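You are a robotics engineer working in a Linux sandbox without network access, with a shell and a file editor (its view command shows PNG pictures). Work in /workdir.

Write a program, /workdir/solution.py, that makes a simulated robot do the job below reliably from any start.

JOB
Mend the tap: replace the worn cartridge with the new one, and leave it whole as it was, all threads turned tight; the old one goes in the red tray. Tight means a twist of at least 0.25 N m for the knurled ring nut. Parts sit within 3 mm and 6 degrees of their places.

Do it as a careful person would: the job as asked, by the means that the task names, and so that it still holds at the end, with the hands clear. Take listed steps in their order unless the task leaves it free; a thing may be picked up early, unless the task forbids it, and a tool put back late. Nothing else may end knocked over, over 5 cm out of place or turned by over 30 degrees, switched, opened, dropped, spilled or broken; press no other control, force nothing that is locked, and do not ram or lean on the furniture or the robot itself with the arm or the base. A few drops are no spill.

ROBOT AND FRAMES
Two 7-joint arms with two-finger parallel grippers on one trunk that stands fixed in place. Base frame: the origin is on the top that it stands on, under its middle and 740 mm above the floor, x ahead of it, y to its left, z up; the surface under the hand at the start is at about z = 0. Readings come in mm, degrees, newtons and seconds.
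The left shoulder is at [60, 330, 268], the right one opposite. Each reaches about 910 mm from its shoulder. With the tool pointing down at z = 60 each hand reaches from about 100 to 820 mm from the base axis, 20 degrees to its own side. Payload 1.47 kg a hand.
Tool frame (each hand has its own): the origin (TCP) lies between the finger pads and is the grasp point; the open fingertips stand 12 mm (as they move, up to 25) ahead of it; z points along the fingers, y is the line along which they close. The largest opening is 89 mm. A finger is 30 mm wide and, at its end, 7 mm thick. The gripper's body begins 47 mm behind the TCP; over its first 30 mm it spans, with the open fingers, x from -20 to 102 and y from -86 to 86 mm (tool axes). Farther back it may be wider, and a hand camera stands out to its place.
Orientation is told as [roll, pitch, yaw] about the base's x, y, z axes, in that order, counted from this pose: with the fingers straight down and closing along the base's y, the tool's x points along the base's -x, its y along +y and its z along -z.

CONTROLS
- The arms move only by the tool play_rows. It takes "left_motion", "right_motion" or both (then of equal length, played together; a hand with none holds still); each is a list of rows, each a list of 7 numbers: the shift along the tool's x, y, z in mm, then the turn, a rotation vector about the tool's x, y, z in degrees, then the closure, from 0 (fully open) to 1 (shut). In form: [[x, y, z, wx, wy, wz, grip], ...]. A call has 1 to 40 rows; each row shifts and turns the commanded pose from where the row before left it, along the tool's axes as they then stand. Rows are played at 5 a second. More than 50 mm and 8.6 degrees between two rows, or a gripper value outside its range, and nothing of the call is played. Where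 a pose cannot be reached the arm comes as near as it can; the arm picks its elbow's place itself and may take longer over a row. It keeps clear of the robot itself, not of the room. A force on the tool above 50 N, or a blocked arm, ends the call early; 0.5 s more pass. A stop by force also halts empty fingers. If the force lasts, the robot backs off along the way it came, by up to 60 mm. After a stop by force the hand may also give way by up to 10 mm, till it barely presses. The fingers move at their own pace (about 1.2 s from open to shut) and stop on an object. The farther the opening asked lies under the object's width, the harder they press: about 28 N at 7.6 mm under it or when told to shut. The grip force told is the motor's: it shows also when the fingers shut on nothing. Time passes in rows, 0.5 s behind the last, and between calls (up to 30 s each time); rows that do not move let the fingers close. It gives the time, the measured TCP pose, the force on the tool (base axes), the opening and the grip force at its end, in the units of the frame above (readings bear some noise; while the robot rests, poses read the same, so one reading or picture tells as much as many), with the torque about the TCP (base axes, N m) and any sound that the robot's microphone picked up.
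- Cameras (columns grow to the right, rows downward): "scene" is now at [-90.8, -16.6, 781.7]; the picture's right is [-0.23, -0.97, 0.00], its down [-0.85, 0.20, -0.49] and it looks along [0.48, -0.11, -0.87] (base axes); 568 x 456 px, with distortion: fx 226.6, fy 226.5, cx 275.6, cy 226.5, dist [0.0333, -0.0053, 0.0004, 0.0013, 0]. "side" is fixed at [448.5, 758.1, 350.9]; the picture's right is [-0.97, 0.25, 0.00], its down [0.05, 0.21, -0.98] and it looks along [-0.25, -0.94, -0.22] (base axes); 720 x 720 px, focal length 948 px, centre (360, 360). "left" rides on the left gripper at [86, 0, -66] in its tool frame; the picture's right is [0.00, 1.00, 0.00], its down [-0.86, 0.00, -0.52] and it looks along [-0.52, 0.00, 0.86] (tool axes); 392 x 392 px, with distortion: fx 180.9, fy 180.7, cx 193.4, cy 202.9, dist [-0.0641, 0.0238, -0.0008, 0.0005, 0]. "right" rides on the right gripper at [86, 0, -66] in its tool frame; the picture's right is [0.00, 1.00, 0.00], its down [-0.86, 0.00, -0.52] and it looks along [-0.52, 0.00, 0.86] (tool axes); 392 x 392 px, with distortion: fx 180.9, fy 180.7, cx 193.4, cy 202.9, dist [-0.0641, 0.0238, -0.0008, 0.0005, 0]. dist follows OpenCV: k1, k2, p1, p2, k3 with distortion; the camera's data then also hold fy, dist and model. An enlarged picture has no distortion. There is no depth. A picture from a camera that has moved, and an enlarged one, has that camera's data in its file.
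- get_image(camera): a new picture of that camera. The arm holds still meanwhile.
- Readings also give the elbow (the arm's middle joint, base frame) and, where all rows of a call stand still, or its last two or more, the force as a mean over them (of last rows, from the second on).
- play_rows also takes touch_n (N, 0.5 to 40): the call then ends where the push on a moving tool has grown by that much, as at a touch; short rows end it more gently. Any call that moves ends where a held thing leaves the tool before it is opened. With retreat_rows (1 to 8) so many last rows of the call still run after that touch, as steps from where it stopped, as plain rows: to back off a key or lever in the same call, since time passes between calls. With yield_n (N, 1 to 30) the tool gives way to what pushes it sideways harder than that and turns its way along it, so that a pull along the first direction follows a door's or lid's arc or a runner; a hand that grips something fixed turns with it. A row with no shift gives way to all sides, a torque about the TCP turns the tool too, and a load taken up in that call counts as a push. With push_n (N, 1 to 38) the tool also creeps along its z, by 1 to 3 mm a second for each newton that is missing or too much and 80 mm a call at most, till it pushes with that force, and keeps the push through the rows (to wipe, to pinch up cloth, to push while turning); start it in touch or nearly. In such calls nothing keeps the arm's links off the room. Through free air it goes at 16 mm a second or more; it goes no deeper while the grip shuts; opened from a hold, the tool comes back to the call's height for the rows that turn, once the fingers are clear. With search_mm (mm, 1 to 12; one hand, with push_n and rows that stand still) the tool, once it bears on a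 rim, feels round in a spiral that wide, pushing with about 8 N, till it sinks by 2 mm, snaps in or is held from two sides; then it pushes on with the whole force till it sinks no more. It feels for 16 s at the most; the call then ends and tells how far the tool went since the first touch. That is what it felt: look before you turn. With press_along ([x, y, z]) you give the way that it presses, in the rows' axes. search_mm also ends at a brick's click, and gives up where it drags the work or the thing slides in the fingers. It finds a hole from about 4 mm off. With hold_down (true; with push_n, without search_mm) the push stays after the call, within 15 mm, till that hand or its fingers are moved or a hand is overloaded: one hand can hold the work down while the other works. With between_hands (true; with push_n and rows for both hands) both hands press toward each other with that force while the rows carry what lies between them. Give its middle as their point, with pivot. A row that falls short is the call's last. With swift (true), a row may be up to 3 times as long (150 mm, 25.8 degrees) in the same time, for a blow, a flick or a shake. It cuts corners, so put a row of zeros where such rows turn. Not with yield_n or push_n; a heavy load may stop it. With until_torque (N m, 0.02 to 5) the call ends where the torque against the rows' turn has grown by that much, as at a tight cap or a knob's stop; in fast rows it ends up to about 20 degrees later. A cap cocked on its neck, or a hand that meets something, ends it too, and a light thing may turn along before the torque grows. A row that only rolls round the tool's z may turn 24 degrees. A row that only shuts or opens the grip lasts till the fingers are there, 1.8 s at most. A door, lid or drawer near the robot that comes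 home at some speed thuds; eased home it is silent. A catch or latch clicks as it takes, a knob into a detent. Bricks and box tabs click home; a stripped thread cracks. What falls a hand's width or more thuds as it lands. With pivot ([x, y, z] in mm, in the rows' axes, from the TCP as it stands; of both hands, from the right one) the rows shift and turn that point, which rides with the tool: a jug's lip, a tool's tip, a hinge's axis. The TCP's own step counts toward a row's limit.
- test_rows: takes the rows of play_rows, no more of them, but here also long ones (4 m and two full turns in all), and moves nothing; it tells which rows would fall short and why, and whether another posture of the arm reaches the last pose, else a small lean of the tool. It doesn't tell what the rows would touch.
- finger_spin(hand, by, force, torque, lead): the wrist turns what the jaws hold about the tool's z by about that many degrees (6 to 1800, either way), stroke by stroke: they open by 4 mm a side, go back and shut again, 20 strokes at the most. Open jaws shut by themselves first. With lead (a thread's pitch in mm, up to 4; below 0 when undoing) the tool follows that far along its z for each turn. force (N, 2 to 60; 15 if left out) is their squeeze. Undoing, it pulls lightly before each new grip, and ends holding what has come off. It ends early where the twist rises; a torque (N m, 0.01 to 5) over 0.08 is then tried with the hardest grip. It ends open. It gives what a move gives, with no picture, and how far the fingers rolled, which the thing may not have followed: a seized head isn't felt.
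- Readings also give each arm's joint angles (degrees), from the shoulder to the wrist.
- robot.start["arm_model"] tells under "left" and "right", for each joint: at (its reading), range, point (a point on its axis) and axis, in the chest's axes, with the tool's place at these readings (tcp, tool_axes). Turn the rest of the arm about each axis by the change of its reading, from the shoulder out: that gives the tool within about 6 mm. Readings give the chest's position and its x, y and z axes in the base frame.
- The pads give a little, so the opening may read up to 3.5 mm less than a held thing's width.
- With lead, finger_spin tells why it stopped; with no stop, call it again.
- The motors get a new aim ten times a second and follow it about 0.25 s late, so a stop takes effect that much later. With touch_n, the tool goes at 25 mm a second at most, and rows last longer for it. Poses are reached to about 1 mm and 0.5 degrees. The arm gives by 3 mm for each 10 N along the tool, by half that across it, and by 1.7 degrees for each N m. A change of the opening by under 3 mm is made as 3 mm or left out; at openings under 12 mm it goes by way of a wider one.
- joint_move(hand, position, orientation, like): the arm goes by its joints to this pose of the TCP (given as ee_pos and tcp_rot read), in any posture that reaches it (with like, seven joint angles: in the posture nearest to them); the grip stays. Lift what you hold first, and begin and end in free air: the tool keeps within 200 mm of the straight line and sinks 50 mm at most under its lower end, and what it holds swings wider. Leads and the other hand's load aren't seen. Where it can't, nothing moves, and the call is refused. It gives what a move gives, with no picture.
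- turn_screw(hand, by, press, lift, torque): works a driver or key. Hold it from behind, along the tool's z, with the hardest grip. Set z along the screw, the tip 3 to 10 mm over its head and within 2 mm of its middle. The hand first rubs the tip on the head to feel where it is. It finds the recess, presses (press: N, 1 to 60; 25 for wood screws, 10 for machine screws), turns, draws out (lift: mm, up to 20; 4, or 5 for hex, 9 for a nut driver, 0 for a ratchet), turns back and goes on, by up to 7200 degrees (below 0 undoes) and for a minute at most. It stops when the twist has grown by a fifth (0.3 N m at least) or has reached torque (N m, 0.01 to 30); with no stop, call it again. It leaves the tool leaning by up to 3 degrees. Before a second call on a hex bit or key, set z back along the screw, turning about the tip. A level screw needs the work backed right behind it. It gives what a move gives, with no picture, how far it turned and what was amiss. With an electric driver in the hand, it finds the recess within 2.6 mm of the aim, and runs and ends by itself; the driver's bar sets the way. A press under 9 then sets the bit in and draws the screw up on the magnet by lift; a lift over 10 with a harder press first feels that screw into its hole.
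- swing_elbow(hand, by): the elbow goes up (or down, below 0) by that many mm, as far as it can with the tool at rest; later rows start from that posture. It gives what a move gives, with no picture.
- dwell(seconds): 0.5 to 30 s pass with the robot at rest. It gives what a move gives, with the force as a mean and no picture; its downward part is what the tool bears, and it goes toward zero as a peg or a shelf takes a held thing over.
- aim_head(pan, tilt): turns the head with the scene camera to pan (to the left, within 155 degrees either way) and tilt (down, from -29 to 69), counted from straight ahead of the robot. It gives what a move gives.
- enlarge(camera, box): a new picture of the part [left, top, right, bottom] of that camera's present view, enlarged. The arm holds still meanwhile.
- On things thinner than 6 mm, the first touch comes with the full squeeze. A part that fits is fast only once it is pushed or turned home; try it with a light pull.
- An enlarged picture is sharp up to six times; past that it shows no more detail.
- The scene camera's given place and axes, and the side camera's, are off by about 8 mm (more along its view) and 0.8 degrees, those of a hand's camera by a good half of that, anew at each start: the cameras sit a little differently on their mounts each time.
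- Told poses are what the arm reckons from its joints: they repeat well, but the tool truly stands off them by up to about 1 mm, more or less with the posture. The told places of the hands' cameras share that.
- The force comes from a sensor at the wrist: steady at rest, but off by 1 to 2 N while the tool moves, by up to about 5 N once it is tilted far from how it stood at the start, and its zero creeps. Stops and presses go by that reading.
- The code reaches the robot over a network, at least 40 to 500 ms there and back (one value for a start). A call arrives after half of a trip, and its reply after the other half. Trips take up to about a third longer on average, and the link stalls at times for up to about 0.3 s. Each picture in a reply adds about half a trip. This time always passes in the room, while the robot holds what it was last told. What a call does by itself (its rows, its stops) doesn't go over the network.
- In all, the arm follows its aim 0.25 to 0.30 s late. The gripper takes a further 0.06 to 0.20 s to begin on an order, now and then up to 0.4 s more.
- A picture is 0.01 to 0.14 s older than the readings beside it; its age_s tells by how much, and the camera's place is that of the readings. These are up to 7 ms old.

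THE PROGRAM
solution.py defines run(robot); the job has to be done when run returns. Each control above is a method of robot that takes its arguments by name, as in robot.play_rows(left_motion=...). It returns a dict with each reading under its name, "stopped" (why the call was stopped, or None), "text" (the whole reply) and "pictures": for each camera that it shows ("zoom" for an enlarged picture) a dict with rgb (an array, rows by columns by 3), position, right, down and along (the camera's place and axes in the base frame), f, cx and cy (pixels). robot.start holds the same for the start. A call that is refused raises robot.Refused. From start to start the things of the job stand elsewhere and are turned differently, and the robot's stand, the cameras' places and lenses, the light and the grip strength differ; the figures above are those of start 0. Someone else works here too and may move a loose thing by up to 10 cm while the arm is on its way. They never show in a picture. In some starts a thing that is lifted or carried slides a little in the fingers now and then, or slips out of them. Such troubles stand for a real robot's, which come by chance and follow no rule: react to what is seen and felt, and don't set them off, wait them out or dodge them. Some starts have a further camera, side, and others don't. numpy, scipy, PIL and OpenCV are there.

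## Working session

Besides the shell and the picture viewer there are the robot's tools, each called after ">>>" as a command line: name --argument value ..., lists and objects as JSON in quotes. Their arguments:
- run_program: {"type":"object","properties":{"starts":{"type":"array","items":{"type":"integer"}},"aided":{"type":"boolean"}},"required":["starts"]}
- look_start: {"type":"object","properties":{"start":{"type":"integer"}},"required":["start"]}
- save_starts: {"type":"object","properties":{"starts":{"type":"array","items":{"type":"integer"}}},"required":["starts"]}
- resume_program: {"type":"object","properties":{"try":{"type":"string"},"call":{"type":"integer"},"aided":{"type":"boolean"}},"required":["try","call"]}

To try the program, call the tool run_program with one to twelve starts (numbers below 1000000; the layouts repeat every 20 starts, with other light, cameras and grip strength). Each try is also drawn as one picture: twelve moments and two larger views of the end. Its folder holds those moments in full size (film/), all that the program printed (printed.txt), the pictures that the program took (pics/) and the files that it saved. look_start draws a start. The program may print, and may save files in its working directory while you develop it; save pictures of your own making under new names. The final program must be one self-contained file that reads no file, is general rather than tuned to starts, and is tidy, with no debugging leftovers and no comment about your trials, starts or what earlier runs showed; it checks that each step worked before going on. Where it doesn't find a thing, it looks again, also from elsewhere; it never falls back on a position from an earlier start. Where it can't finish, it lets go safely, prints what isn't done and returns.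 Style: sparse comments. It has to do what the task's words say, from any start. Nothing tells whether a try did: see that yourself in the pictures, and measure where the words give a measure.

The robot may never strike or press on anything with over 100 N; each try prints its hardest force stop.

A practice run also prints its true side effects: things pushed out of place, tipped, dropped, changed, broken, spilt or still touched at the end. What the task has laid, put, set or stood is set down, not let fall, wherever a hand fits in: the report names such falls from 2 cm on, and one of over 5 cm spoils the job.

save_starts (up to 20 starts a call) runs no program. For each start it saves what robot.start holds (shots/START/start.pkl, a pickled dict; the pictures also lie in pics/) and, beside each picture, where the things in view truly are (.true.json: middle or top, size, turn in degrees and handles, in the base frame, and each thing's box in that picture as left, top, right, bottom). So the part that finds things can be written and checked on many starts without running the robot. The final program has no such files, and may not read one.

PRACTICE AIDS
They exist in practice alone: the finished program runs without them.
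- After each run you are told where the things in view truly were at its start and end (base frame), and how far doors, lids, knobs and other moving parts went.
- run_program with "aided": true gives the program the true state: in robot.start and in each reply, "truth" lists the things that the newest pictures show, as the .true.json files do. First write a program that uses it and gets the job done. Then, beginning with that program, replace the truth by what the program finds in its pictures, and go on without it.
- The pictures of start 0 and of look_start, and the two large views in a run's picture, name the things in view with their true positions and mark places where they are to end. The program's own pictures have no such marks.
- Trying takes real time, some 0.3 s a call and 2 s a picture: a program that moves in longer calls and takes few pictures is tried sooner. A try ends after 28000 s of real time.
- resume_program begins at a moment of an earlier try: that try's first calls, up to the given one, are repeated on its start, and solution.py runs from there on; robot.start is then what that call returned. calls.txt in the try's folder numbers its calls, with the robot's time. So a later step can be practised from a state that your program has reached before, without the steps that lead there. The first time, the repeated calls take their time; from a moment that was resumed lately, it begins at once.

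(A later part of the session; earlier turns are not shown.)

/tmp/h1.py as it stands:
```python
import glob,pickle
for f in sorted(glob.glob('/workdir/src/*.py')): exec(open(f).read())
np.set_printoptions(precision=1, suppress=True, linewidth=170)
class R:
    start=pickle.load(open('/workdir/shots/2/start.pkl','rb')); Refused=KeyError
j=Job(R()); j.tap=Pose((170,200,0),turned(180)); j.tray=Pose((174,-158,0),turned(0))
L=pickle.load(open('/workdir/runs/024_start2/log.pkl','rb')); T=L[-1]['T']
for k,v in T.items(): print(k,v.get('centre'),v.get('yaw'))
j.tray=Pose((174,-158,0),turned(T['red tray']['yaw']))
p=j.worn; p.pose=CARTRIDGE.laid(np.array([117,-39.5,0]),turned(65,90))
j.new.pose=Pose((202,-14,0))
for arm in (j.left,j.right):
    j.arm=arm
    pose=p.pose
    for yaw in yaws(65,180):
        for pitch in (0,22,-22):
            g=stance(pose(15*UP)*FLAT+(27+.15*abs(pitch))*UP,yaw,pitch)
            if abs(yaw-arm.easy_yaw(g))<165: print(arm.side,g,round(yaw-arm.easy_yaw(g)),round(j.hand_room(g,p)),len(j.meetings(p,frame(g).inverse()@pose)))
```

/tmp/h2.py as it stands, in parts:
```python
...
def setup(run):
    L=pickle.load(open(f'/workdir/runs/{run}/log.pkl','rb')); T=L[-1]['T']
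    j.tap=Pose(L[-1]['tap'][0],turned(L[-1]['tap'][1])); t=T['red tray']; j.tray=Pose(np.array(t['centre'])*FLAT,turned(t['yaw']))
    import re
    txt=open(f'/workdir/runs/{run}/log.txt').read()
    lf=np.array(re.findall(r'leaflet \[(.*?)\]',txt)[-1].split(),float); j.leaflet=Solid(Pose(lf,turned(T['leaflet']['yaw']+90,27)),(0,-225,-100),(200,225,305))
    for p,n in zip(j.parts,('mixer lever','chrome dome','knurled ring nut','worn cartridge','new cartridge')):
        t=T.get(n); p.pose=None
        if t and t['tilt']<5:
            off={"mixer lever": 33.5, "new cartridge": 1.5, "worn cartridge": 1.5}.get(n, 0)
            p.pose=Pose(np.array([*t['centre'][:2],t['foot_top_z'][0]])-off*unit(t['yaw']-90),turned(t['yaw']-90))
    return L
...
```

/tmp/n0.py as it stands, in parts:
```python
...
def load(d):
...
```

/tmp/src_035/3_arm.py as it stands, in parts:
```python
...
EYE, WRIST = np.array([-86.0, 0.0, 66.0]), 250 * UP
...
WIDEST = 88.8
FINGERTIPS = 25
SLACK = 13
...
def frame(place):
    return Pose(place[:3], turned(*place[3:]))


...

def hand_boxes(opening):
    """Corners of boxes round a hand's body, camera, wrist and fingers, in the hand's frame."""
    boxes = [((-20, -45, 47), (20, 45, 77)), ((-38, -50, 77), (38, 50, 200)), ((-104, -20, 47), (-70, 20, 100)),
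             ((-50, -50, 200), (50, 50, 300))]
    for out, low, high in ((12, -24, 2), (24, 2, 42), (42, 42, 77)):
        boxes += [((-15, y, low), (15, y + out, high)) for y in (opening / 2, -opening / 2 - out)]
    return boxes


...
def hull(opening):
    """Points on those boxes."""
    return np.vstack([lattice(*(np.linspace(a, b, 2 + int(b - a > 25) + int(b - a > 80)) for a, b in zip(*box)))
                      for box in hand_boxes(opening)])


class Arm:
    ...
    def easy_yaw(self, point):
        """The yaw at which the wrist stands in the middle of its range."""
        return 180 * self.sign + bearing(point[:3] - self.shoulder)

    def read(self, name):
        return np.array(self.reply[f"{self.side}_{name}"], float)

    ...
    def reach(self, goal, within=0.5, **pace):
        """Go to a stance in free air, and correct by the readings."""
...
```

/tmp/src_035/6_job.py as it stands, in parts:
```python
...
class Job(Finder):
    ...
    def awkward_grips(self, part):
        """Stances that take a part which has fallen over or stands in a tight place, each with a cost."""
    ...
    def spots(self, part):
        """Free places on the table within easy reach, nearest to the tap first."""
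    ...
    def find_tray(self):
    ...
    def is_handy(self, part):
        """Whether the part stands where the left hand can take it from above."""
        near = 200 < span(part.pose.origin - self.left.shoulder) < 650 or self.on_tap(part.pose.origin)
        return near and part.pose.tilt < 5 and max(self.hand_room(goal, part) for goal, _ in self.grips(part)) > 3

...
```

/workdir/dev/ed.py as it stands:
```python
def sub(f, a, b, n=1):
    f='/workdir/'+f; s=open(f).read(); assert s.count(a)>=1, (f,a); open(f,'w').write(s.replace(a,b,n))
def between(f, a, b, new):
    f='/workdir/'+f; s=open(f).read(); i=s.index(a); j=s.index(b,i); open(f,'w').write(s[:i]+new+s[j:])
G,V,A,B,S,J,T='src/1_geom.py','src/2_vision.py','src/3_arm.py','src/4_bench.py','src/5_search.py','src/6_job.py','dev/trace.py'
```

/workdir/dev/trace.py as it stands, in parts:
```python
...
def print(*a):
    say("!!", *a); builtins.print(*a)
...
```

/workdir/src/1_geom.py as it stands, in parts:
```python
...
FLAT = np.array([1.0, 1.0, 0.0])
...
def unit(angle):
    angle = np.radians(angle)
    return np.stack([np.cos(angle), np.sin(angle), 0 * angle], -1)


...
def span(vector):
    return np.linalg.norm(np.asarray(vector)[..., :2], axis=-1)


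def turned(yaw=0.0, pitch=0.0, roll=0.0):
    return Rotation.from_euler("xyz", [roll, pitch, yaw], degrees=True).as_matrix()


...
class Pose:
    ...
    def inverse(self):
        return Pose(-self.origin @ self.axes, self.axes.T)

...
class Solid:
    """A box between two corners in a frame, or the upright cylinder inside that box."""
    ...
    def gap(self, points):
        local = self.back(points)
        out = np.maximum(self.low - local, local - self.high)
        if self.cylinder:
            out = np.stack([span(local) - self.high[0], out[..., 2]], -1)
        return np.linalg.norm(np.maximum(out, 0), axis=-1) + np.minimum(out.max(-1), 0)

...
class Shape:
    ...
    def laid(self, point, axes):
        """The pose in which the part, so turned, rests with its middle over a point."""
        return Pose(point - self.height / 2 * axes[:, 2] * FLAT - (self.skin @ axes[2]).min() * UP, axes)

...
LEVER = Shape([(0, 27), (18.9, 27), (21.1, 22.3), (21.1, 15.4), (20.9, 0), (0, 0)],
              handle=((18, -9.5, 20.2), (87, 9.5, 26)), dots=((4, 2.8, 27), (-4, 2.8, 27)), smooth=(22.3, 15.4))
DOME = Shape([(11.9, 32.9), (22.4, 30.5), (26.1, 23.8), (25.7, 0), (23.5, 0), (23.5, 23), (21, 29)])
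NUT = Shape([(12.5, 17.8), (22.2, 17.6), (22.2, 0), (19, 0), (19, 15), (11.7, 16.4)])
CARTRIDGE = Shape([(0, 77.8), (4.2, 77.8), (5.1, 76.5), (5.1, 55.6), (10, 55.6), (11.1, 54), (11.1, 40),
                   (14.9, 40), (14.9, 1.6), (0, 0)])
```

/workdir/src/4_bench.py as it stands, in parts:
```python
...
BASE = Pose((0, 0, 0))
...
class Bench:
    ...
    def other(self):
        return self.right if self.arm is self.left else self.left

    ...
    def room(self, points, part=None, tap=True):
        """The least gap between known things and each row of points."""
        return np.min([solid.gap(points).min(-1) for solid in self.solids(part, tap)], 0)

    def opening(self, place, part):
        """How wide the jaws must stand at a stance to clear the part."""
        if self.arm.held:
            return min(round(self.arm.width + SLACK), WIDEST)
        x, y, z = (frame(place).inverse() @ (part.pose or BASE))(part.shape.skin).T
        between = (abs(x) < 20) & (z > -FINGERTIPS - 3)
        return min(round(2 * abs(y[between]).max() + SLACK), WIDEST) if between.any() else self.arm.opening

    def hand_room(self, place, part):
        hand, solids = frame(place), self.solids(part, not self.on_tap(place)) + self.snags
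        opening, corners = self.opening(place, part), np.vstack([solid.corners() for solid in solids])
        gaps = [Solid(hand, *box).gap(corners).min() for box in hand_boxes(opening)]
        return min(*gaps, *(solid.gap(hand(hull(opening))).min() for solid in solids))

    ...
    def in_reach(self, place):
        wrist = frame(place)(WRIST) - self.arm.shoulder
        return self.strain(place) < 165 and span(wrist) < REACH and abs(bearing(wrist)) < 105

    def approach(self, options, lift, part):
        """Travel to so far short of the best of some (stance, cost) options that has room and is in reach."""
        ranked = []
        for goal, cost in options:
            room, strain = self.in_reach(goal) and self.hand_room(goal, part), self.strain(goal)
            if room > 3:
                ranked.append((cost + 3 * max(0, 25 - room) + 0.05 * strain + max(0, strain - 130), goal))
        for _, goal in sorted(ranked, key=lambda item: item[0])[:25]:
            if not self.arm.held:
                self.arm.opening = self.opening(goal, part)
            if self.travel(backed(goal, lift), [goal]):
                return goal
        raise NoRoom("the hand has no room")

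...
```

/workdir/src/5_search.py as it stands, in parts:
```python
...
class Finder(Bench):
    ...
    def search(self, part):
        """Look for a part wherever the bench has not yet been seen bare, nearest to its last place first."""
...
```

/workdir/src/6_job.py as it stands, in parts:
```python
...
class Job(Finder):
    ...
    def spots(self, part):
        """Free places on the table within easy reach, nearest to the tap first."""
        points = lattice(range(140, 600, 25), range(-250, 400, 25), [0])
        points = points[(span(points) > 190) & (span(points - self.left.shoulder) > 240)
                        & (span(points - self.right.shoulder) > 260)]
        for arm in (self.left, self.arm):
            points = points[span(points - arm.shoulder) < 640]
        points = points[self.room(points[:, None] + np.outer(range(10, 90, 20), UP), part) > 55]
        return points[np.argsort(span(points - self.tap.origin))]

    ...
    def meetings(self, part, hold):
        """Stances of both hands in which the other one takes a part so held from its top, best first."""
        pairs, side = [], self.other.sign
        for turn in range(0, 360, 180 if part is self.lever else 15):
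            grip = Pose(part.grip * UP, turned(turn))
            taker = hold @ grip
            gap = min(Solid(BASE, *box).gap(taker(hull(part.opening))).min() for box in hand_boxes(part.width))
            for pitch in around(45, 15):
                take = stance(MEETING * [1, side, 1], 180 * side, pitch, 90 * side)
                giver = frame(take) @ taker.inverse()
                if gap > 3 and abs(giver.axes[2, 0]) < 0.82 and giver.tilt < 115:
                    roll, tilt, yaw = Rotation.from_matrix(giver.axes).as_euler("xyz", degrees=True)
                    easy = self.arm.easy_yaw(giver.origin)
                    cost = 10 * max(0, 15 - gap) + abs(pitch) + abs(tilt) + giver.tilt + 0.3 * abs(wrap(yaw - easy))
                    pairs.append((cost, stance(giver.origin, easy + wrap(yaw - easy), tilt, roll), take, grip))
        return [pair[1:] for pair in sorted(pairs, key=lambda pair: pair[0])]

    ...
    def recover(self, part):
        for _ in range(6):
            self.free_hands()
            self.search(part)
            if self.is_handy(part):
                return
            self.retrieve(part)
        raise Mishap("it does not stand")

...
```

```bash
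cd /workdir; python3 - <<'E'
exec(open('/workdir/dev/ed.py').read())
sub(A,'''def hand_boxes(opening):''','''def girth(shape, pose):
    """How wide a part is between the fingers, given its pose in the hand's frame; 0 if it is not between them."""
    x, y, z = pose(shape.skin).T
    return 2 * abs(y[(abs(x) < 20) & (z > -FINGERTIPS - 3)]).max(initial=0)


def hand_boxes(opening):''')
between(B,'        x, y, z = (frame(place).inverse()','    def hand_room','''        width = girth(part.shape, frame(place).inverse() @ (part.pose or BASE))
        return min(round(width + SLACK), WIDEST) if width else self.arm.opening

''')
sub(J,'''        pairs, side = [], self.other.sign
''','''        pairs, side = [], self.other.sign
        boxes = [Solid(BASE, *box) for box in hand_boxes(girth(part.shape, hold))]
''')
sub(J,'gap = min(Solid(BASE, *box).gap(taker(hull(part.opening))).min() for box in hand_boxes(part.width))','gap = min(box.gap(taker(hull(part.opening))).min() for box in boxes)')
sub(J,'''            points = points[span(points - arm.shoulder) < 640]
''','''            inward = (arm.shoulder - points) / span(arm.shoulder - points)[:, None]
            wrists = np.stack([points + WRIST, points + WRIST + 90 * inward], 1)
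            points = points[(span(points - arm.shoulder) < 640) & (self.room(wrists) > 105)]
''')
sub(J,'''            self.search(part)
            if self.is_handy(part):''','''            self.search(part)
            if span(part.pose.origin - self.tray.origin) < 150:
                self.find_tray()
            if self.is_handy(part):''')
E
cat > /tmp/k4.py <<'E'
exec(open('/tmp/h2.py').read())
import os
for run in sorted(os.listdir('runs')):
    if not (run.startswith('029') or run.startswith('035')): continue
    L=setup(run); T=L[0]['T'] or L[1]['T']
    for p in j.parts: p.pose=None
    t=[r['T']['new cartridge'] for r in L if 'new cartridge' in r['T']][0]; j.new.pose=Pose(np.array(t['centre'])*FLAT)
    out=[]
    for p in (j.lever,j.dome,j.nut):
        s=j.spots(p); out.append((len(s),s[0][:2].astype(int).tolist(),int(span(s[0]-j.tap.origin)))); p.pose=Pose(s[0])
    j.arm=j.right; n=len(j.spots(j.worn)); j.arm=j.left
    print(run,j.tap.origin[:2].astype(int),out,n)
# meetings for typical grips
for p,pose in ((j.new,CARTRIDGE.laid(np.array([350.,0,0]),turned(30,90))),(j.nut,NUT.laid(np.array([350.,0,0]),turned(30,90))),(j.nut,NUT.laid(np.array([350.,0,0]),turned(30,180))),(j.dome,DOME.laid(np.array([350.,0,0]),turned(30,90))),(j.dome,DOME.laid(np.array([350.,0,0]),turned(30,180))),(j.lever,LEVER.laid(np.array([350.,0,0]),turned(30,0,90))),(j.lever,LEVER.laid(np.array([350.,0,0]),turned(30,7,180)))):
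    p.pose=pose; print(p.name,round(pose.tilt),sorted({(round(girth(p.shape,frame(g).inverse()@pose)),int(c)) for g,c in j.awkward_grips(p)},key=lambda x:x[1]))
E
python3 /tmp/k4.py
```

```text
029_start60 [320  50] [(65, [390, -75], 143), (60, [315, 200], 149), (47, [415, 225], 198)] 11
029_start61 [219 150] [(50, [290, 25], 144), (38, [215, 0], 150), (30, [315, -50], 222)] 24
029_start62 [169 200] [(42, [240, 75], 143), (40, [265, -50], 267), (30, [365, -75], 337)] 21
029_start63 [170 150] [(67, [290, 150], 119), (56, [340, 75], 185), (54, [390, 0], 265)] 43
029_start64 [319  49] [(88, [440, 50], 120), (79, [390, 175], 143), (58, [215, -50], 144)] 5
029_start65 [170 150] [(59, [290, 150], 119), (55, [290, 50], 156), (50, [340, -50], 262)] 39
029_start66 [219 149] [(59, [340, 150], 120), (51, [215, 0], 149), (45, [340, 50], 156)] 38
029_start67 [169 150] [(86, [290, 100], 130), (73, [240, 25], 143), (57, [340, 175], 172)] 51
029_start68 [270 250] [(106, [240, 100], 153), (101, [215, 25], 232), (91, [465, 100], 245)] 86
029_start69 [319 150] [(64, [390, 25], 144), (49, [190, 75], 150), (48, [340, 300], 150)] 35
029_start70 [220 200] [(85, [340, 125], 141), (78, [340, 300], 155), (75, [290, 50], 165)] 65
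029_start71 [269 100] [(22, [340, 225], 143), (14, [190, -25], 148), (8, [365, 300], 221)] 1
035_start0 [319  49] [(64, [390, -75], 143), (56, [390, 175], 143), (46, [290, 200], 153)] 14
035_start1 [219 149] [(49, [215, 0], 149), (30, [190, -75], 226), (29, [340, -50], 232)] 21
035_start10 [220 201] [(85, [340, 125], 141), (78, [340, 300], 154), (75, [290, 50], 166)] 65
035_start13 [269 100] [(41, [315, 250], 156), (40, [340, -100], 212), (23, [440, -75], 244)] 16
035_start15 [170 149] [(64, [240, 25], 142), (50, [265, -50], 221), (37, [340, -100], 302)] 23
035_start3 [170 149] [(66, [290, 150], 119), (55, [340, 75], 185), (53, [390, 0], 265)] 42
035_start4 [319  50] [(87, [440, 50], 120), (79, [390, 175], 143), (58, [215, -50], 145)] 5
035_start5 [170 149] [(63, [290, 150], 119), (58, [290, 50], 155), (50, [340, -25], 243)] 43
035_start6 [220 149] [(70, [340, 150], 119), (61, [215, 0], 149), (53, [340, 50], 156)] 45
035_start7 [169 150] [(80, [290, 100], 130), (67, [240, 25], 143), (51, [315, 250], 176)] 50
new cartridge 90 [(30, 0), (30, 22), (78, 30), (30, 110), (22, 120), (30, 122), (30, 132), (30, 142), (22, 142), (78, 152)]
ring nut 90 [(18, 10), (44, 22), (18, 32), (44, 100), (44, 122)]
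ring nut 180 [(44, 0), (43, 0), (43, 22), (44, 22)]
dome 90 [(33, 10), (52, 22), (33, 32), (52, 100), (52, 122)]
dome 180 [(50, 0), (52, 0), (50, 22), (52, 22)]
lever 90 [(6, 0), (6, 10), (6, 20), (6, 22), (6, 32), (46, 42), (6, 100), (6, 110), (6, 122), (27, 130), (6, 132), (6, 142), (27, 152)]
lever 173 [(19, 0), (19, 10), (19, 20), (19, 22), (19, 32), (21, 42), (19, 42), (42, 130), (42, 152)]
```

```bash
cd /workdir; python3 - <<'E'
exec(open('/workdir/dev/ed.py').read())
sub(J,'''            inward = (arm.shoulder - points) / span(arm.shoulder - points)[:, None]
            wrists = np.stack([points + WRIST, points + WRIST + 90 * inward], 1)
            points = points[(span(points - arm.shoulder) < 640) & (self.room(wrists) > 105)]
''','''            points = points[span(points - arm.shoulder) < 640]
''')
sub(J,'''        boxes = [Solid(BASE, *box) for box in hand_boxes(girth(part.shape, hold))]
''','''        boxes = [Solid(BASE, *box) for box in hand_boxes(girth(part.shape, hold))]
        body = np.vstack([hull(part.opening), hull(part.width)])
''')
sub(J,'box.gap(taker(hull(part.opening))).min() for box in boxes','box.gap(taker(body)).min() for box in boxes')
between(B,'    def approach(','        for _, goal in sorted(ranked','''    def crowding(self, place):
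        """By how much the bulky end of the forearm comes too near to the leaflet."""
        wrist = frame(place)(WRIST)
        forearm = np.linspace(wrist, wrist + 130 * unit(self.arm.easy_yaw(wrist)), 4)
        return max(0, 110 - self.leaflet.gap(forearm).min()) if self.leaflet else 0

    def approach(self, options, lift, part):
        """Travel to so far short of the best of some (stance, cost) options that has room and is in reach."""
        ranked = []
        for goal, cost in options:
            room, strain = self.in_reach(goal) and self.hand_room(goal, part), self.strain(goal)
            if room > 3:
                cost += 3 * max(0, 25 - room) + 3 * self.crowding(goal) + 0.05 * strain + max(0, strain - 130)
                ranked.append((cost, goal))
''')
E
python3 /tmp/k4.py | tail -7;  ./mk dev/trace.py
```

```text
new cartridge 90 [(30, 0), (30, 22), (30, 110), (22, 120), (30, 122), (78, 130), (30, 132), (30, 142), (22, 142), (78, 152)]
ring nut 90 [(18, 10), (44, 22), (44, 100), (44, 122), (18, 132)]
ring nut 180 [(44, 0), (43, 0), (43, 22), (44, 22)]
dome 90 [(33, 10), (52, 22), (33, 32), (52, 100), (52, 122)]
dome 180 [(50, 0), (52, 0), (50, 22), (52, 22)]
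lever 90 [(6, 0), (6, 10), (6, 20), (6, 22), (6, 32), (46, 42), (6, 100), (6, 110), (6, 122), (27, 130), (6, 132), (6, 142), (27, 152)]
lever 173 [(19, 0), (19, 10), (19, 20), (19, 22), (19, 32), (21, 42), (19, 42), (42, 130), (42, 152)]
```

>>> run_program --starts '[100,101,102,103,104,105,106,107,108,109,110,111]' --aided false

```text
start 100: the program ran to its end; ended at 723 s after 436 calls; force stops 0; side effects: none; picture: runs/036_start100/film.png
truly, at the start (base frame, mm): new cartridge middle [206.0, 86.0, 39.0], turned -69.0 degrees; chrome dome middle [320.0, 50.0, 122.0], turned -90.0 degrees; mixer lever middle [286.0, 50.0, 158.0], turned -90.0 degrees; worn cartridge middle [318.0, 50.0, 121.0], turned -90.0 degrees; scrap top [225.0, -128.0, 4.0], turned 38.0 degrees; leaflet middle [570.0, 41.0, 133.0], turned -90.0 degrees; red tray middle [225.0, -128.0, 13.0], turned 38.0 degrees
truly, at the end (base frame, mm): new cartridge middle [318.0, 50.0, 121.0], turned -89.0 degrees; chrome dome middle [320.0, 50.0, 122.0], turned -91.0 degrees; mixer lever middle [286.0, 50.0, 158.0], turned -89.0 degrees; worn cartridge middle [225.0, -133.0, 43.0], turned -116.0 degrees; scrap top [225.0, -128.0, 4.0], turned 38.0 degrees; red tray middle [225.0, -128.0, 13.0], turned 38.0 degrees; leaflet middle [570.0, 41.0, 133.0], turned -90.0 degrees

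start 101: the program ran to its end; ended at 743 s after 534 calls; force stops 0; side effects: none; picture: runs/036_start101/film.png
truly, at the start (base frame, mm): new cartridge middle [393.0, 35.0, 39.0], turned 47.0 degrees; chrome dome middle [220.0, 150.0, 122.0], turned -90.0 degrees; mixer lever middle [186.0, 150.0, 158.0], turned -90.0 degrees; worn cartridge middle [218.0, 150.0, 121.0], turned -90.0 degrees; scrap top [272.0, -191.0, 4.0], turned -107.0 degrees; leaflet middle [462.0, 320.0, 133.0], turned -106.0 degrees; red tray middle [272.0, -191.0, 13.0], turned -107.0 degrees
truly, at the end (base frame, mm): chrome dome middle [220.0, 150.0, 122.0], turned -166.0 degrees; mixer lever middle [186.0, 151.0, 158.0], turned -91.0 degrees; worn cartridge middle [271.0, -195.0, 43.0], turned -83.0 degrees; scrap top [272.0, -191.0, 4.0], turned -107.0 degrees; red tray middle [272.0, -191.0, 13.0], turned -107.0 degrees
dome: it is not where it was
dome: the hand met something
ring nut: it is not where it was

start 102: the program ran to its end; ended at 836 s after 502 calls; force stops 0; side effects: none; picture: runs/036_start102/film.png
truly, at the start (base frame, mm): new cartridge middle [202.0, -15.0, 39.0], turned 87.0 degrees; chrome dome middle [170.0, 200.0, 122.0], turned -90.0 degrees; mixer lever middle [136.0, 200.0, 158.0], turned -90.0 degrees; worn cartridge middle [168.0, 200.0, 121.0], turned -90.0 degrees; scrap top [173.0, -155.0, 4.0], turned -76.0 degrees; leaflet middle [414.0, 230.0, 133.0], turned -89.0 degrees; red tray middle [173.0, -155.0, 13.0], turned -76.0 degrees
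truly, at the end (base frame, mm): new cartridge middle [168.0, 200.0, 121.0], turned -91.0 degrees; chrome dome middle [170.0, 200.0, 122.0], turned -97.0 degrees; mixer lever middle [137.0, 201.0, 158.0], turned -91.0 degrees; worn cartridge middle [173.0, -158.0, 43.0], turned -123.0 degrees; scrap top [173.0, -155.0, 4.0], turned -76.0 degrees; red tray middle [173.0, -155.0, 13.0], turned -76.0 degrees
worn cartridge: stopped in row 6 (left hand): the held thing left the tool; the commanded pose is now the measured one

start 103: the program ran to its end; ended at 801 s after 474 calls; force stops 0; side effects: none; picture: runs/036_start103/film.png
truly, at the start (base frame, mm): new cartridge middle [249.0, 61.0, 39.0], turned -167.0 degrees; chrome dome middle [170.0, 150.0, 122.0], turned -90.0 degrees; mixer lever middle [136.0, 150.0, 158.0], turned -90.0 degrees; worn cartridge middle [168.0, 150.0, 121.0], turned -90.0 degrees; scrap top [257.0, -53.0, 4.0], turned -102.0 degrees; leaflet middle [445.0, 312.0, 133.0], turned -70.0 degrees; red tray middle [257.0, -53.0, 13.0], turned -102.0 degrees
truly, at the end (base frame, mm): new cartridge middle [169.0, 150.0, 121.0], turned -90.0 degrees; chrome dome middle [170.0, 150.0, 122.0], turned -92.0 degrees; mixer lever middle [136.0, 151.0, 158.0], turned -91.0 degrees; worn cartridge middle [258.0, -56.0, 43.0], turned -63.0 degrees; scrap top [257.0, -53.0, 4.0], turned -102.0 degrees; red tray middle [257.0, -53.0, 13.0], turned -102.0 degrees

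start 104: the program ran to its end; ended at 759 s after 439 calls; force stops 0; side effects: none; picture: runs/036_start104/film.png
truly, at the start (base frame, mm): new cartridge middle [249.0, 113.0, 39.0], turned 60.0 degrees; chrome dome middle [320.0, 50.0, 122.0], turned -90.0 degrees; mixer lever middle [286.0, 50.0, 158.0], turned -90.0 degrees; worn cartridge middle [318.0, 50.0, 121.0], turned -90.0 degrees; scrap top [386.0, -154.0, 4.0], turned -135.0 degrees; leaflet middle [631.0, 95.0, 133.0], turned -100.0 degrees; red tray middle [386.0, -154.0, 13.0], turned -135.0 degrees
truly, at the end (base frame, mm): new cartridge middle [319.0, 50.0, 121.0], turned -91.0 degrees; chrome dome middle [320.0, 50.0, 122.0], turned -90.0 degrees; mixer lever middle [286.0, 50.0, 158.0], turned -90.0 degrees; worn cartridge middle [386.0, -155.0, 43.0], turned -102.0 degrees; scrap top [386.0, -154.0, 4.0], turned -135.0 degrees; red tray middle [386.0, -154.0, 13.0], turned -135.0 degrees; leaflet middle [631.0, 95.0, 133.0], turned -100.0 degrees

start 105: the program ran to its end; ended at 710 s after 453 calls; force stops 0; side effects: none; picture: runs/036_start105/film.png
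truly, at the start (base frame, mm): new cartridge middle [218.0, 40.0, 39.0], turned -81.0 degrees; chrome dome middle [170.0, 150.0, 122.0], turned -90.0 degrees; mixer lever middle [136.0, 150.0, 158.0], turned -90.0 degrees; worn cartridge middle [168.0, 150.0, 121.0], turned -90.0 degrees; scrap top [188.0, -77.0, 4.0], turned -126.0 degrees; leaflet middle [435.0, 241.0, 133.0], turned -76.0 degrees; contact glue tube middle [490.0, 660.0, 75.0], turned -99.0 degrees; red tray middle [188.0, -77.0, 13.0], turned -126.0 degrees
truly, at the end (base frame, mm): new cartridge middle [168.0, 150.0, 121.0], turned -92.0 degrees; chrome dome middle [170.0, 150.0, 122.0], turned -91.0 degrees; mixer lever middle [136.0, 150.0, 158.0], turned -90.0 degrees; worn cartridge middle [187.0, -80.0, 43.0], turned -103.0 degrees; scrap top [188.0, -77.0, 4.0], turned -126.0 degrees; red tray middle [188.0, -77.0, 13.0], turned -126.0 degrees

start 106: the program ran to its end; ended at 610 s after 431 calls; force stops 0; side effects: none; picture: runs/036_start106/film.png
truly, at the start (base frame, mm): new cartridge middle [293.0, -20.0, 39.0], turned -7.0 degrees; chrome dome middle [220.0, 150.0, 122.0], turned -90.0 degrees; mixer lever middle [186.0, 150.0, 158.0], turned -90.0 degrees; worn cartridge middle [218.0, 150.0, 121.0], turned -90.0 degrees; scrap top [278.0, -179.0, 4.0], turned -69.0 degrees; leaflet middle [492.0, 273.0, 133.0], turned -74.0 degrees; red tray middle [278.0, -179.0, 13.0], turned -69.0 degrees
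truly, at the end (base frame, mm): new cartridge middle [218.0, 150.0, 121.0], turned -90.0 degrees; chrome dome middle [220.0, 150.0, 122.0], turned -88.0 degrees; mixer lever middle [186.0, 150.0, 158.0], turned -90.0 degrees; worn cartridge middle [277.0, -182.0, 43.0], turned -112.0 degrees; scrap top [278.0, -179.0, 4.0], turned -69.0 degrees; red tray middle [278.0, -179.0, 13.0], turned -69.0 degrees

start 107: the program ran to its end; ended at 802 s after 628 calls; force stops 0; side effects: none; picture: runs/036_start107/film.png
truly, at the start (base frame, mm): new cartridge middle [267.0, 181.0, 39.0], turned -100.0 degrees; chrome dome middle [170.0, 150.0, 122.0], turned -90.0 degrees; mixer lever middle [136.0, 150.0, 158.0], turned -90.0 degrees; worn cartridge middle [168.0, 150.0, 121.0], turned -90.0 degrees; scrap top [52.0, -175.0, 4.0], turned -61.0 degrees; leaflet middle [504.0, 131.0, 133.0], turned -88.0 degrees; contact glue tube middle [490.0, 660.0, 75.0], turned -99.0 degrees
truly, at the end (base frame, mm): new cartridge middle [168.0, 150.0, 121.0], turned -91.0 degrees; chrome dome middle [170.0, 150.0, 122.0], turned -89.0 degrees; mixer lever middle [136.0, 150.0, 158.0], turned -90.0 degrees; worn cartridge middle [48.0, -143.0, 43.0], turned -84.0 degrees; scrap top [52.0, -175.0, 4.0], turned -61.0 degrees; red tray middle [52.0, -175.0, 13.0], turned -61.0 degrees
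ring nut: stopped in row 6 (left hand): the held thing left the tool; the commanded pose is now the measured one
ring nut: it does not go on
ring nut: stopped in row 12 (left hand): the held thing left the tool; the commanded pose is now the measured one

start 108: the program ran to its end; ended at 1125 s after 603 calls; force stops 0; side effects: none; picture: runs/036_start108/film.png
truly, at the start (base frame, mm): new cartridge middle [165.0, 116.0, 39.0], turned -72.0 degrees; chrome dome middle [270.0, 250.0, 122.0], turned -90.0 degrees; mixer lever middle [236.0, 250.0, 158.0], turned -90.0 degrees; worn cartridge middle [268.0, 250.0, 121.0], turned -90.0 degrees; scrap top [357.0, 55.0, 4.0], turned -83.0 degrees; leaflet middle [511.0, 395.0, 133.0], turned -87.0 degrees; red tray middle [357.0, 55.0, 13.0], turned -83.0 degrees
truly, at the end (base frame, mm): new cartridge middle [268.0, 250.0, 121.0], turned -89.0 degrees; chrome dome middle [270.0, 250.0, 122.0], turned -98.0 degrees; mixer lever middle [236.0, 250.0, 158.0], turned -91.0 degrees; worn cartridge middle [362.0, 51.0, 43.0], turned -118.0 degrees; scrap top [357.0, 55.0, 4.0], turned -83.0 degrees; red tray middle [357.0, 55.0, 13.0], turned -83.0 degrees; leaflet middle [511.0, 395.0, 133.0], turned -87.0 degrees
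lever: stopped in row 6 (left hand): the held thing left the tool; the commanded pose is now the measured one
lever: it is not where it was
ring nut: stopped in row 9 (left hand): the held thing left the tool; the commanded pose is now the measured one

start 109: the program ran to its end; ended at 906 s after 545 calls; force stops 0; side effects: none; picture: runs/036_start109/film.png
truly, at the start (base frame, mm): new cartridge middle [257.0, 39.0, 39.0], turned -165.0 degrees; chrome dome middle [320.0, 150.0, 122.0], turned -90.0 degrees; mixer lever middle [286.0, 150.0, 158.0], turned -90.0 degrees; worn cartridge middle [318.0, 150.0, 121.0], turned -90.0 degrees; scrap top [264.0, -150.0, 4.0], turned -85.0 degrees; leaflet middle [561.0, 299.0, 133.0], turned -107.0 degrees; red tray middle [264.0, -150.0, 13.0], turned -85.0 degrees
truly, at the end (base frame, mm): new cartridge middle [319.0, 150.0, 121.0], turned -90.0 degrees; chrome dome middle [320.0, 150.0, 122.0], turned -91.0 degrees; mixer lever middle [287.0, 150.0, 158.0], turned -91.0 degrees; worn cartridge middle [263.0, -153.0, 43.0], turned -127.0 degrees; scrap top [264.0, -150.0, 4.0], turned -85.0 degrees; red tray middle [264.0, -150.0, 13.0], turned -85.0 degrees
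ring nut: it is not where it was
ring nut: it does not go on

start 110: the program ran to its end; ended at 674 s after 448 calls; force stops 0; side effects: none; picture: runs/036_start110/film.png
truly, at the start (base frame, mm): new cartridge middle [319.0, 210.0, 39.0], turned 103.0 degrees; chrome dome middle [220.0, 200.0, 122.0], turned -90.0 degrees; mixer lever middle [186.0, 200.0, 158.0], turned -90.0 degrees; worn cartridge middle [218.0, 200.0, 121.0], turned -90.0 degrees; scrap top [165.0, -12.0, 4.0], turned -103.0 degrees; leaflet middle [512.0, 223.0, 133.0], turned -85.0 degrees; contact glue tube middle [540.0, 710.0, 75.0], turned -99.0 degrees; red tray middle [165.0, -12.0, 13.0], turned -103.0 degrees
truly, at the end (base frame, mm): new cartridge middle [218.0, 200.0, 121.0], turned -91.0 degrees; chrome dome middle [220.0, 200.0, 122.0], turned -90.0 degrees; mixer lever middle [187.0, 201.0, 158.0], turned -91.0 degrees; worn cartridge middle [163.0, -14.0, 43.0], turned -88.0 degrees; scrap top [165.0, -12.0, 4.0], turned -103.0 degrees; red tray middle [165.0, -12.0, 13.0], turned -103.0 degrees

start 111: the program ran to its end; ended at 657 s after 437 calls; force stops 0; side effects: none; picture: runs/036_start111/film.png
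truly, at the start (base frame, mm): new cartridge middle [353.0, 4.0, 39.0], turned -16.0 degrees; chrome dome middle [270.0, 100.0, 122.0], turned -90.0 degrees; mixer lever middle [236.0, 100.0, 158.0], turned -90.0 degrees; scrap top [339.0, -123.0, 4.0], turned 143.0 degrees; leaflet middle [536.0, 139.0, 133.0], turned -90.0 degrees; red tray middle [339.0, -123.0, 13.0], turned 143.0 degrees
truly, at the end (base frame, mm): new cartridge middle [269.0, 100.0, 121.0], turned -91.0 degrees; chrome dome middle [270.0, 100.0, 122.0], turned -84.0 degrees; mixer lever middle [237.0, 99.0, 158.0], turned -89.0 degrees; worn cartridge middle [339.0, -125.0, 43.0], turned -163.0 degrees; scrap top [339.0, -123.0, 4.0], turned 143.0 degrees; red tray middle [339.0, -123.0, 13.0], turned 143.0 degrees; leaflet middle [536.0, 139.0, 133.0], turned -90.0 degrees
```

```bash
cd /workdir; cp -r src /tmp/src_036; for s in 100 101 102 103 104 105 106 107 108 109 110 111; do echo "$s: $(grep -h 'snug' runs/036_start$s/log.txt | sed 's/#.*//' | awk '{printf "%s ", $2}') T=$(grep -h 'snug  True' runs/036_start$s/log.txt | tail -1 | sed 's/.*T \[//; s/\].*//' | sed 's/np.float64//g' | awk -F, '{for(i=NF-5;i<=NF;i++) printf "%s", $i}') snaps $(grep -c 'snap' runs/036_start$s/log.txt) $(grep -h 'leant\|crack\|EXC' runs/036_start$s/log.txt | cut -c1-100)"; done; python3 - <<'E'
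import pickle,glob
for run in sorted(glob.glob('/workdir/runs/029_start*')):
    L=pickle.load(open(run+'/log.pkl','rb')); out=[]
    for r in L:
        d=r['T'].get('chrome dome')
        if d and (not out or out[-1][1]!=d['yaw']): out.append((r['tag'].split('/')[-1][:7],d['yaw']))
    print(run[-2:],out[:10])
E
```

```text
100: True  T=0.24 0.23 0.63 0.5 0.69 0.44 snaps 2 
101: True  T= 0.42 0.39 0.31 0.26 0.55 0.48 snaps 2 
102: True  T= 0.55 0.28 0.29 0.47 0.49 0.4 snaps 2 
103: True  T= 0.25 0.33 0.31 0.36 0.57 0.56 snaps 2 
104: True  T= 0.36 0.47 0.41 0.49 0.63 0.57 snaps 2 
105: True  T= 0.24 0.07 0.65 0.38 0.53 0.6 snaps 2 
106: True  T= 0.47 0.39 0.5 0.44 0.56 0.41 snaps 2 
107: True  T= 0.5 0.34 0.37 0.4 0.49 0.37 snaps 2 
108: True  T= 0.43 0.39 0.47 0.16 0.54 0.4 snaps 2 
109: True  T= 0.57 0.14 0.6 0.4 0.54 0.45 snaps 2 
110: True  T= 0.37 0.29 0.46 0.33 0.5 0.41 snaps 2 
111: True  T= 0.48 0.3 0.5 0.38 0.58 0.53 snaps 2 
60 [('survey', -90.0), ('park:do', -97.0), ('inspect', -90.0)]
61 [('survey', -90.0), ('park:do', -163.0), ('inspect', -90.0), ('check_s', -89.0)]
62 [('survey', -90.0), ('park:do', -129.0), ('inspect', -90.0)]
63 [('survey', -90.0), ('park:do', -169.0), ('inspect', -90.0)]
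64 [('survey', -90.0), ('park:do', -22.0), ('inspect', -96.0)]
65 [('survey', -90.0), ('park:do', -83.0), ('inspect', -90.0)]
66 [('survey', -90.0), ('park:do', -84.0), ('inspect', -86.0), ('check_s', -87.0)]
67 [('survey', -90.0), ('park:do', 11.0)]
68 [('survey', -90.0), ('park:do', -106.0), ('inspect', -90.0)]
69 [('survey', -90.0), ('park:do', -107.0), ('sight', -108.0), ('sight', -107.0), ('inspect', 67.0)]
70 [('survey', -90.0), ('park:do', 14.0), ('inspect', -90.0)]
71 [('survey', -90.0), ('park:do', -113.0), ('inspect', -90.0)]
```

View /workdir/runs/036_start101/film.png

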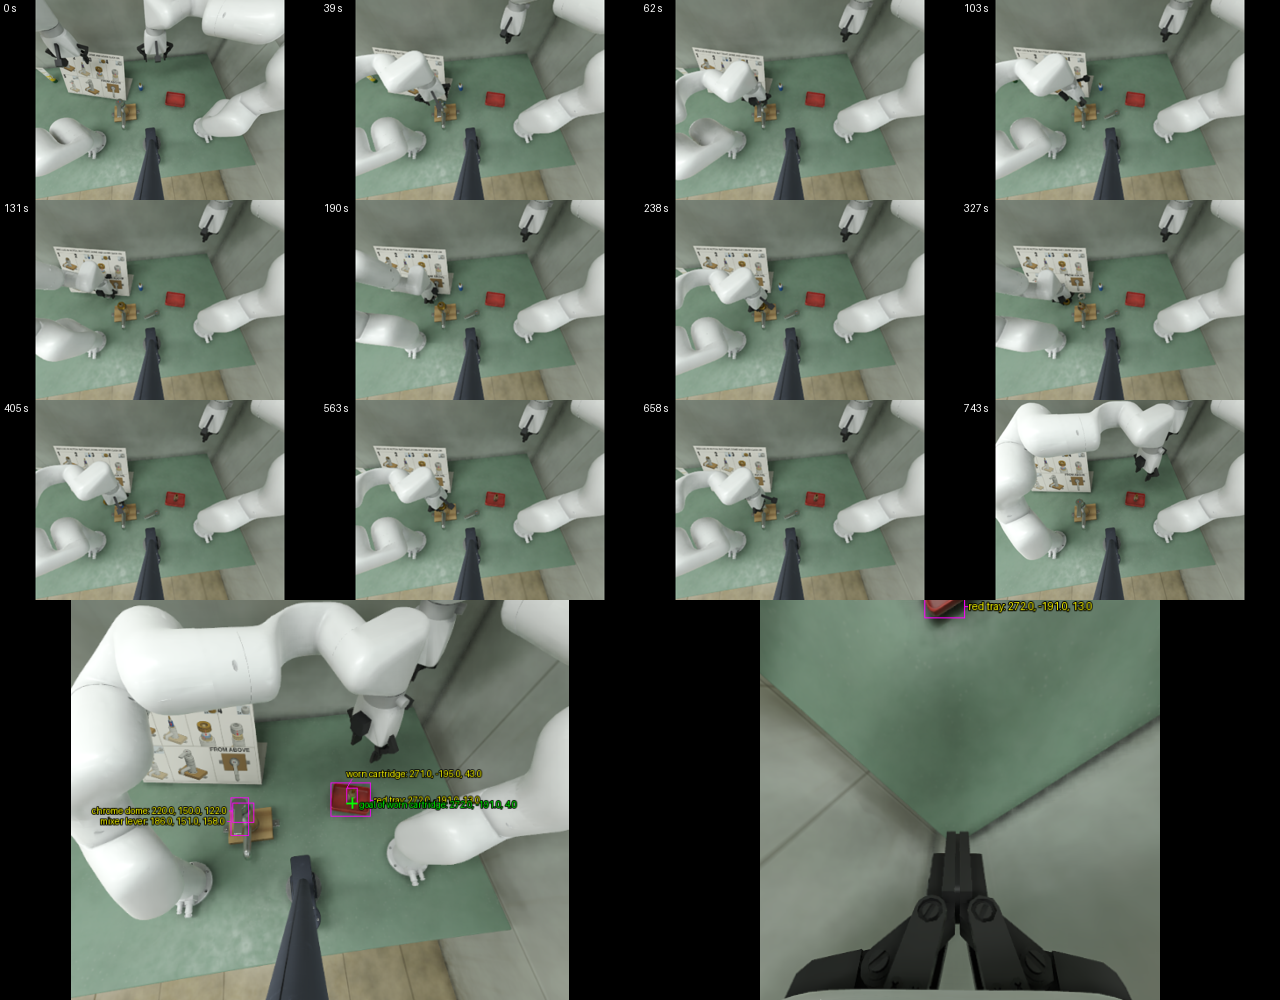

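```bash
cd /workdir; grep -n -B9 -A7 "the hand met something" runs/036_start101/log.txt | grep -v test_rows | cut -c1-190 | head -40; echo ======; grep -B9 -A12 "!! ring nut: it does not go on" runs/036_start109/log.txt | grep -v "test_rows\|stow" | cut -c1-190; echo =====;  grep -B16 -A12 "!! ring nut: it does not go on" runs/036_start107/log.txt | grep -v "test_rows\|stow" | cut -c1-190
```

```text
39-      stow  right [ 469.8 -354.9  329.4  -40.    -0.1   -0.1] q [  18.9  -14.3  -19.5  114.3   -5.    79.2 -139.1] left [339.9 250.3 205.9 164.1   0.   -0.1] q [ 32.4 -36.4 -14.8 151.8  -
40-    free_hands  #114 t=139 at l [339.9 250.3 205.9 164.1   0.   -0.1] F=[-0.3 -0.2  0. ] w=65.1 
41-      approach dome [339.7 249.9 200.  150.    0.    0. ] strain -14 room 100 q [ 36.5 -36.5 -18.5 152.3 -12.3  63.4  -2.7] 
42-        approach dome [341.4 245.1 200.  240.    0.    0. ] strain 77 room 118 q [ 17.3 -33.7  -0.5 151.9  -0.2  62.   77. ] 
43-      identify dome at [341.4 245.1   0. ] [[0.7, 0.69]] -> 0.60 (array([337. , 229.5,  16.4]), 0, 0)  
44-    search dome None 
45-  recover dome #123 t=147 at l [342.  244.9 200.1 240.1  -0.2  -0.1] F=[-0.4 -0.3  0. ] w=65.1 [17s]
46-      approach dome [337.  229.5  26.  163.7   0.    0. ] strain 4 room 35 q [ 34.2 -19.9 -15.9 162.5  -8.7  37.1  10.1] 
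47-      sight dome [0.67] [337.3 229.3   0. ] -1.3  
48:    grasp RAISED Mishap('the hand met something') #129 t=162 at l [337.6 229.7  47.5 163.8   0.1   0.1] F=[ 0.  -0.1 -0.1] w=62.3 [0.67]
49:!! dome: the hand met something
50-      stow  right [ 469.8 -354.9  329.4  -40.    -0.1   -0.1] q [  18.9  -14.3  -19.5  114.3   -5.    79.2 -139.1] left [337.6 229.9 205.8 163.8   0.2   0.1] q [ 32.5 -35.  -11.5 151.3  -
51-    free_hands  #133 t=166 at l [337.6 229.9 205.8 163.8   0.2   0.1] F=[ 0.  -0.3 -0.5] w=62.3 
52-      approach dome [337.3 229.3 200.  150.    0.    0. ] strain -10 room 89 q [ 36.4 -34.9 -15.2 151.9  -9.6  62.5  -1.5] 
53-        approach dome [337.4 229.4 200.  240.    0.    0. ] strain 80 room 104 q [ 17.4 -33.8   2.4 152.    1.6  61.8  78.6] 
54-      identify dome at [337.4 229.4   0. ] [[0.67, 0.69]] -> 0.61 (array([336.7, 229.5,  16.4]), 0, 0)  
55-    search dome None 
56-  recover dome #142 t=174 at l [337.7 228.8 200.3 240.   -0.1   0. ] F=[-0.1 -0.1 -0.2] w=62.3 [17s]
======
      sight ring nut [0.85] [266.2  -1.9  40.7] 0.1  
      sight ring nut [0.84] [265.4  -2.   40. ] 0.1  
    inspect ring nut hold [  0.4  -0.2 -24. ] -180.0  
    approach ring nut [320.2 150.3 132.1 225.3   0.    0. ] strain 80 room 84 q [ 26.3 -29.    8.2 148.8   4.   60.2  77. ] 
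      sight ring nut [0.8] [319.4 150.5 172.5] 45.5  
      sight ring nut [0.74] [320.7 151.8 174.3] 45.5  
    inspect ring nut hold [ -2.6  -0.  -24. ] -180.0  
    bear  to 136.1 dF [-1.8  0.7  5.4] #340 t=554 at l [318.7 148.4 144.2 225.6   0.2   0. ] F=[-1.7  0.5  3.7] w=43.5 
  mount RAISED Mishap('it does not go on') #341 t=556 at l [318.5 148.4 202.6 225.1  -0.3  -0.2] F=[ 0.4 -0.6 -1.8] w=43.5 []
!! ring nut: it does not go on
        approach ring nut [190.1  77.6  24.1  87.    0.    0. ] strain -30 room 26 q [ 65.4 -27.1  -2.9 163.1  -2.   43.7 -28.6] 
        release ring nut #351 t=578 at l [189.5  77.8  26.4  86.7   0.   -0.1] F=[ 0.  -0.6 -0.8] w=56.5 
        sight ring nut [0.86] [189.5  77.8   0. ] -93.3  
    free_hands  #356 t=582 at l [189.3  78.2 205.7  86.7   0.1  -0.1] F=[-0.1 -0.1 -0.6] w=56.5 [33s]
      approach ring nut [189.5  77.8 200.  120.    0.    0. ] strain 3 room 98 q [ 57.6 -36.6   4.8 153.7   3.1  63.    0. ] 
        approach ring nut [189.6  77.7 200.   30.    0.    0. ] strain -87 room 77 q [ 77.2 -37.6 -13.1 153.7  -8.9  63.3 -79. ] 
      identify ring nut at [189.6  77.7   0. ] [[0.91, 0.91]] -> 0.89 (array([189.6,  77.6,   8.9]), 0, 0)  
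    search ring nut None 
  recover ring nut #365 t=593 at l [189.3  77.8 199.7  30.2   0.   -0.1] F=[-0.1 -0.3 -0.5] w=56.5 [45s]
      approach ring nut [189.6  77.6  24.   89.7   0.    0. ] strain -27 room 27 q [ 63.9 -21.7  -1.2 165.1  -0.8  36.6 -26.8] 
      sight ring nut [0.86] [189.4  77.9   0. ] -0.3  
=====
        approach ring nut [199.6 -21.7 200.  210.    0.    0. ] strain 98 room 107 q [ 27.6 -20.2  38.  137.7  14.5  59.1  86.5] 
      identify ring nut at [199.6 -21.7   0. ] [[0.92, 0.92]] -> 0.91 (array([215.4, -18.6,   8.9]), 0, 0)  
    search ring nut None 
  recover ring nut #349 t=443 at l [199.8 -21.6 200.  210.2  -0.1   0.1] F=[-0.2  0.8  0.4] w=63.5 [18s]
      approach ring nut [215.4 -18.6  24.  165.4   0.    0. ] strain 51 room 27 q [ 31.3  -2.5  34.8 146.2   2.8  35.9  49.4] 
      sight ring nut [0.9] [215.5 -18.7   0. ] 0.4  
    grasp ring nut #357 t=459 at l [215.5 -18.3  24.4 165.5  -0.1   0.1] F=[-0.1  0.6  0.6] w=43.7 
      sight ring nut [0.82] [216.  -19.   40.8] 0.4  
      sight ring nut [0.8] [214.8 -18.8  39.6] 0.4  
    inspect ring nut hold [  0.5   0.2 -24.4] -165.1  
    approach ring nut [170.3 150.2 132.4 201.4  -0.1   0. ] strain 80 room 73 q [ 33.2 -59.8  20.9 162.9  18.6  76.3  60.8] 
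      sight ring nut [0.8] [170.5 150.3 171.7] 36.3  
      sight ring nut [0.69] [172.7 151.3 173.9] 36.3  
    inspect ring nut hold [ -2.4   0.4 -24.4] -165.1  
    bear  to 136.4 dF [-0.9  1.8  5.5] #370 t=478 at l [167.5 149.1 151.1 201.4   0.    0.4] F=[-1.   2.3  5.1] w=43.7 
  mount RAISED Mishap('it does not go on') #371 t=480 at l [167.5 148.9 202.7 201.4   0.1   0. ] F=[-0.5  0.5 -0.4] w=43.7 []
!! ring nut: it does not go on
   #375 play_rows ['heard: thud', 'stopped in row 12 (left hand): the held thing left the tool; the commanded pose is now the measured one']
        approach RAISED Mishap('stopped in row 12 (left hand): the held thing left the tool; the commanded pose is now the measured one') #375 t=488 at l [189.2 -19.1 193.7 112.   -0.3   0.4
!! ring nut: stopped in row 12 (left hand): the held thing left the tool; the commanded pose is now the measured one
      release ring nut #377 t=493 at l [189.2 -19.1 193.6 112.1  -0.2   0.4] F=[-0.2  0.6  0.4] w=63.5 
    free_hands  #380 t=494 at l [189.  -19.  205.3 112.1  -0.1   0.4] F=[-0.2  0.5  0.5] w=63.5 
      approach ring nut [189.6 -21.5 200.  120.    0.    0. ] strain 10 room 92 q [ 46.4 -17.7  21.9 138.5   7.9  58.3   3. ] 
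        approach ring nut [187.4 -17.5 200.   30.    0.    0. ] strain -80 room 77 q [ 58.3 -17.6  10.9 139.4   3.9  58.  -83.5] 
      identify ring nut at [187.4 -17.5   0. ] [[0.55, 0.88]] -> 0.76 (array([186.9,  36.4,  11.6]), 1, -53)  
    search ring nut None 
  recover ring nut #389 t=502 at l [187.3 -17.7 200.1  29.9   0.    0. ] F=[-0.3  0.7  0.6] w=63.5 [16s]
      approach ring nut [187.   36.2  26.7  96.1   0.    0. ] strain -17 room 16 q [ 45.9 -15.2  22.1 158.    9.5  36.4 -24.5] 
```

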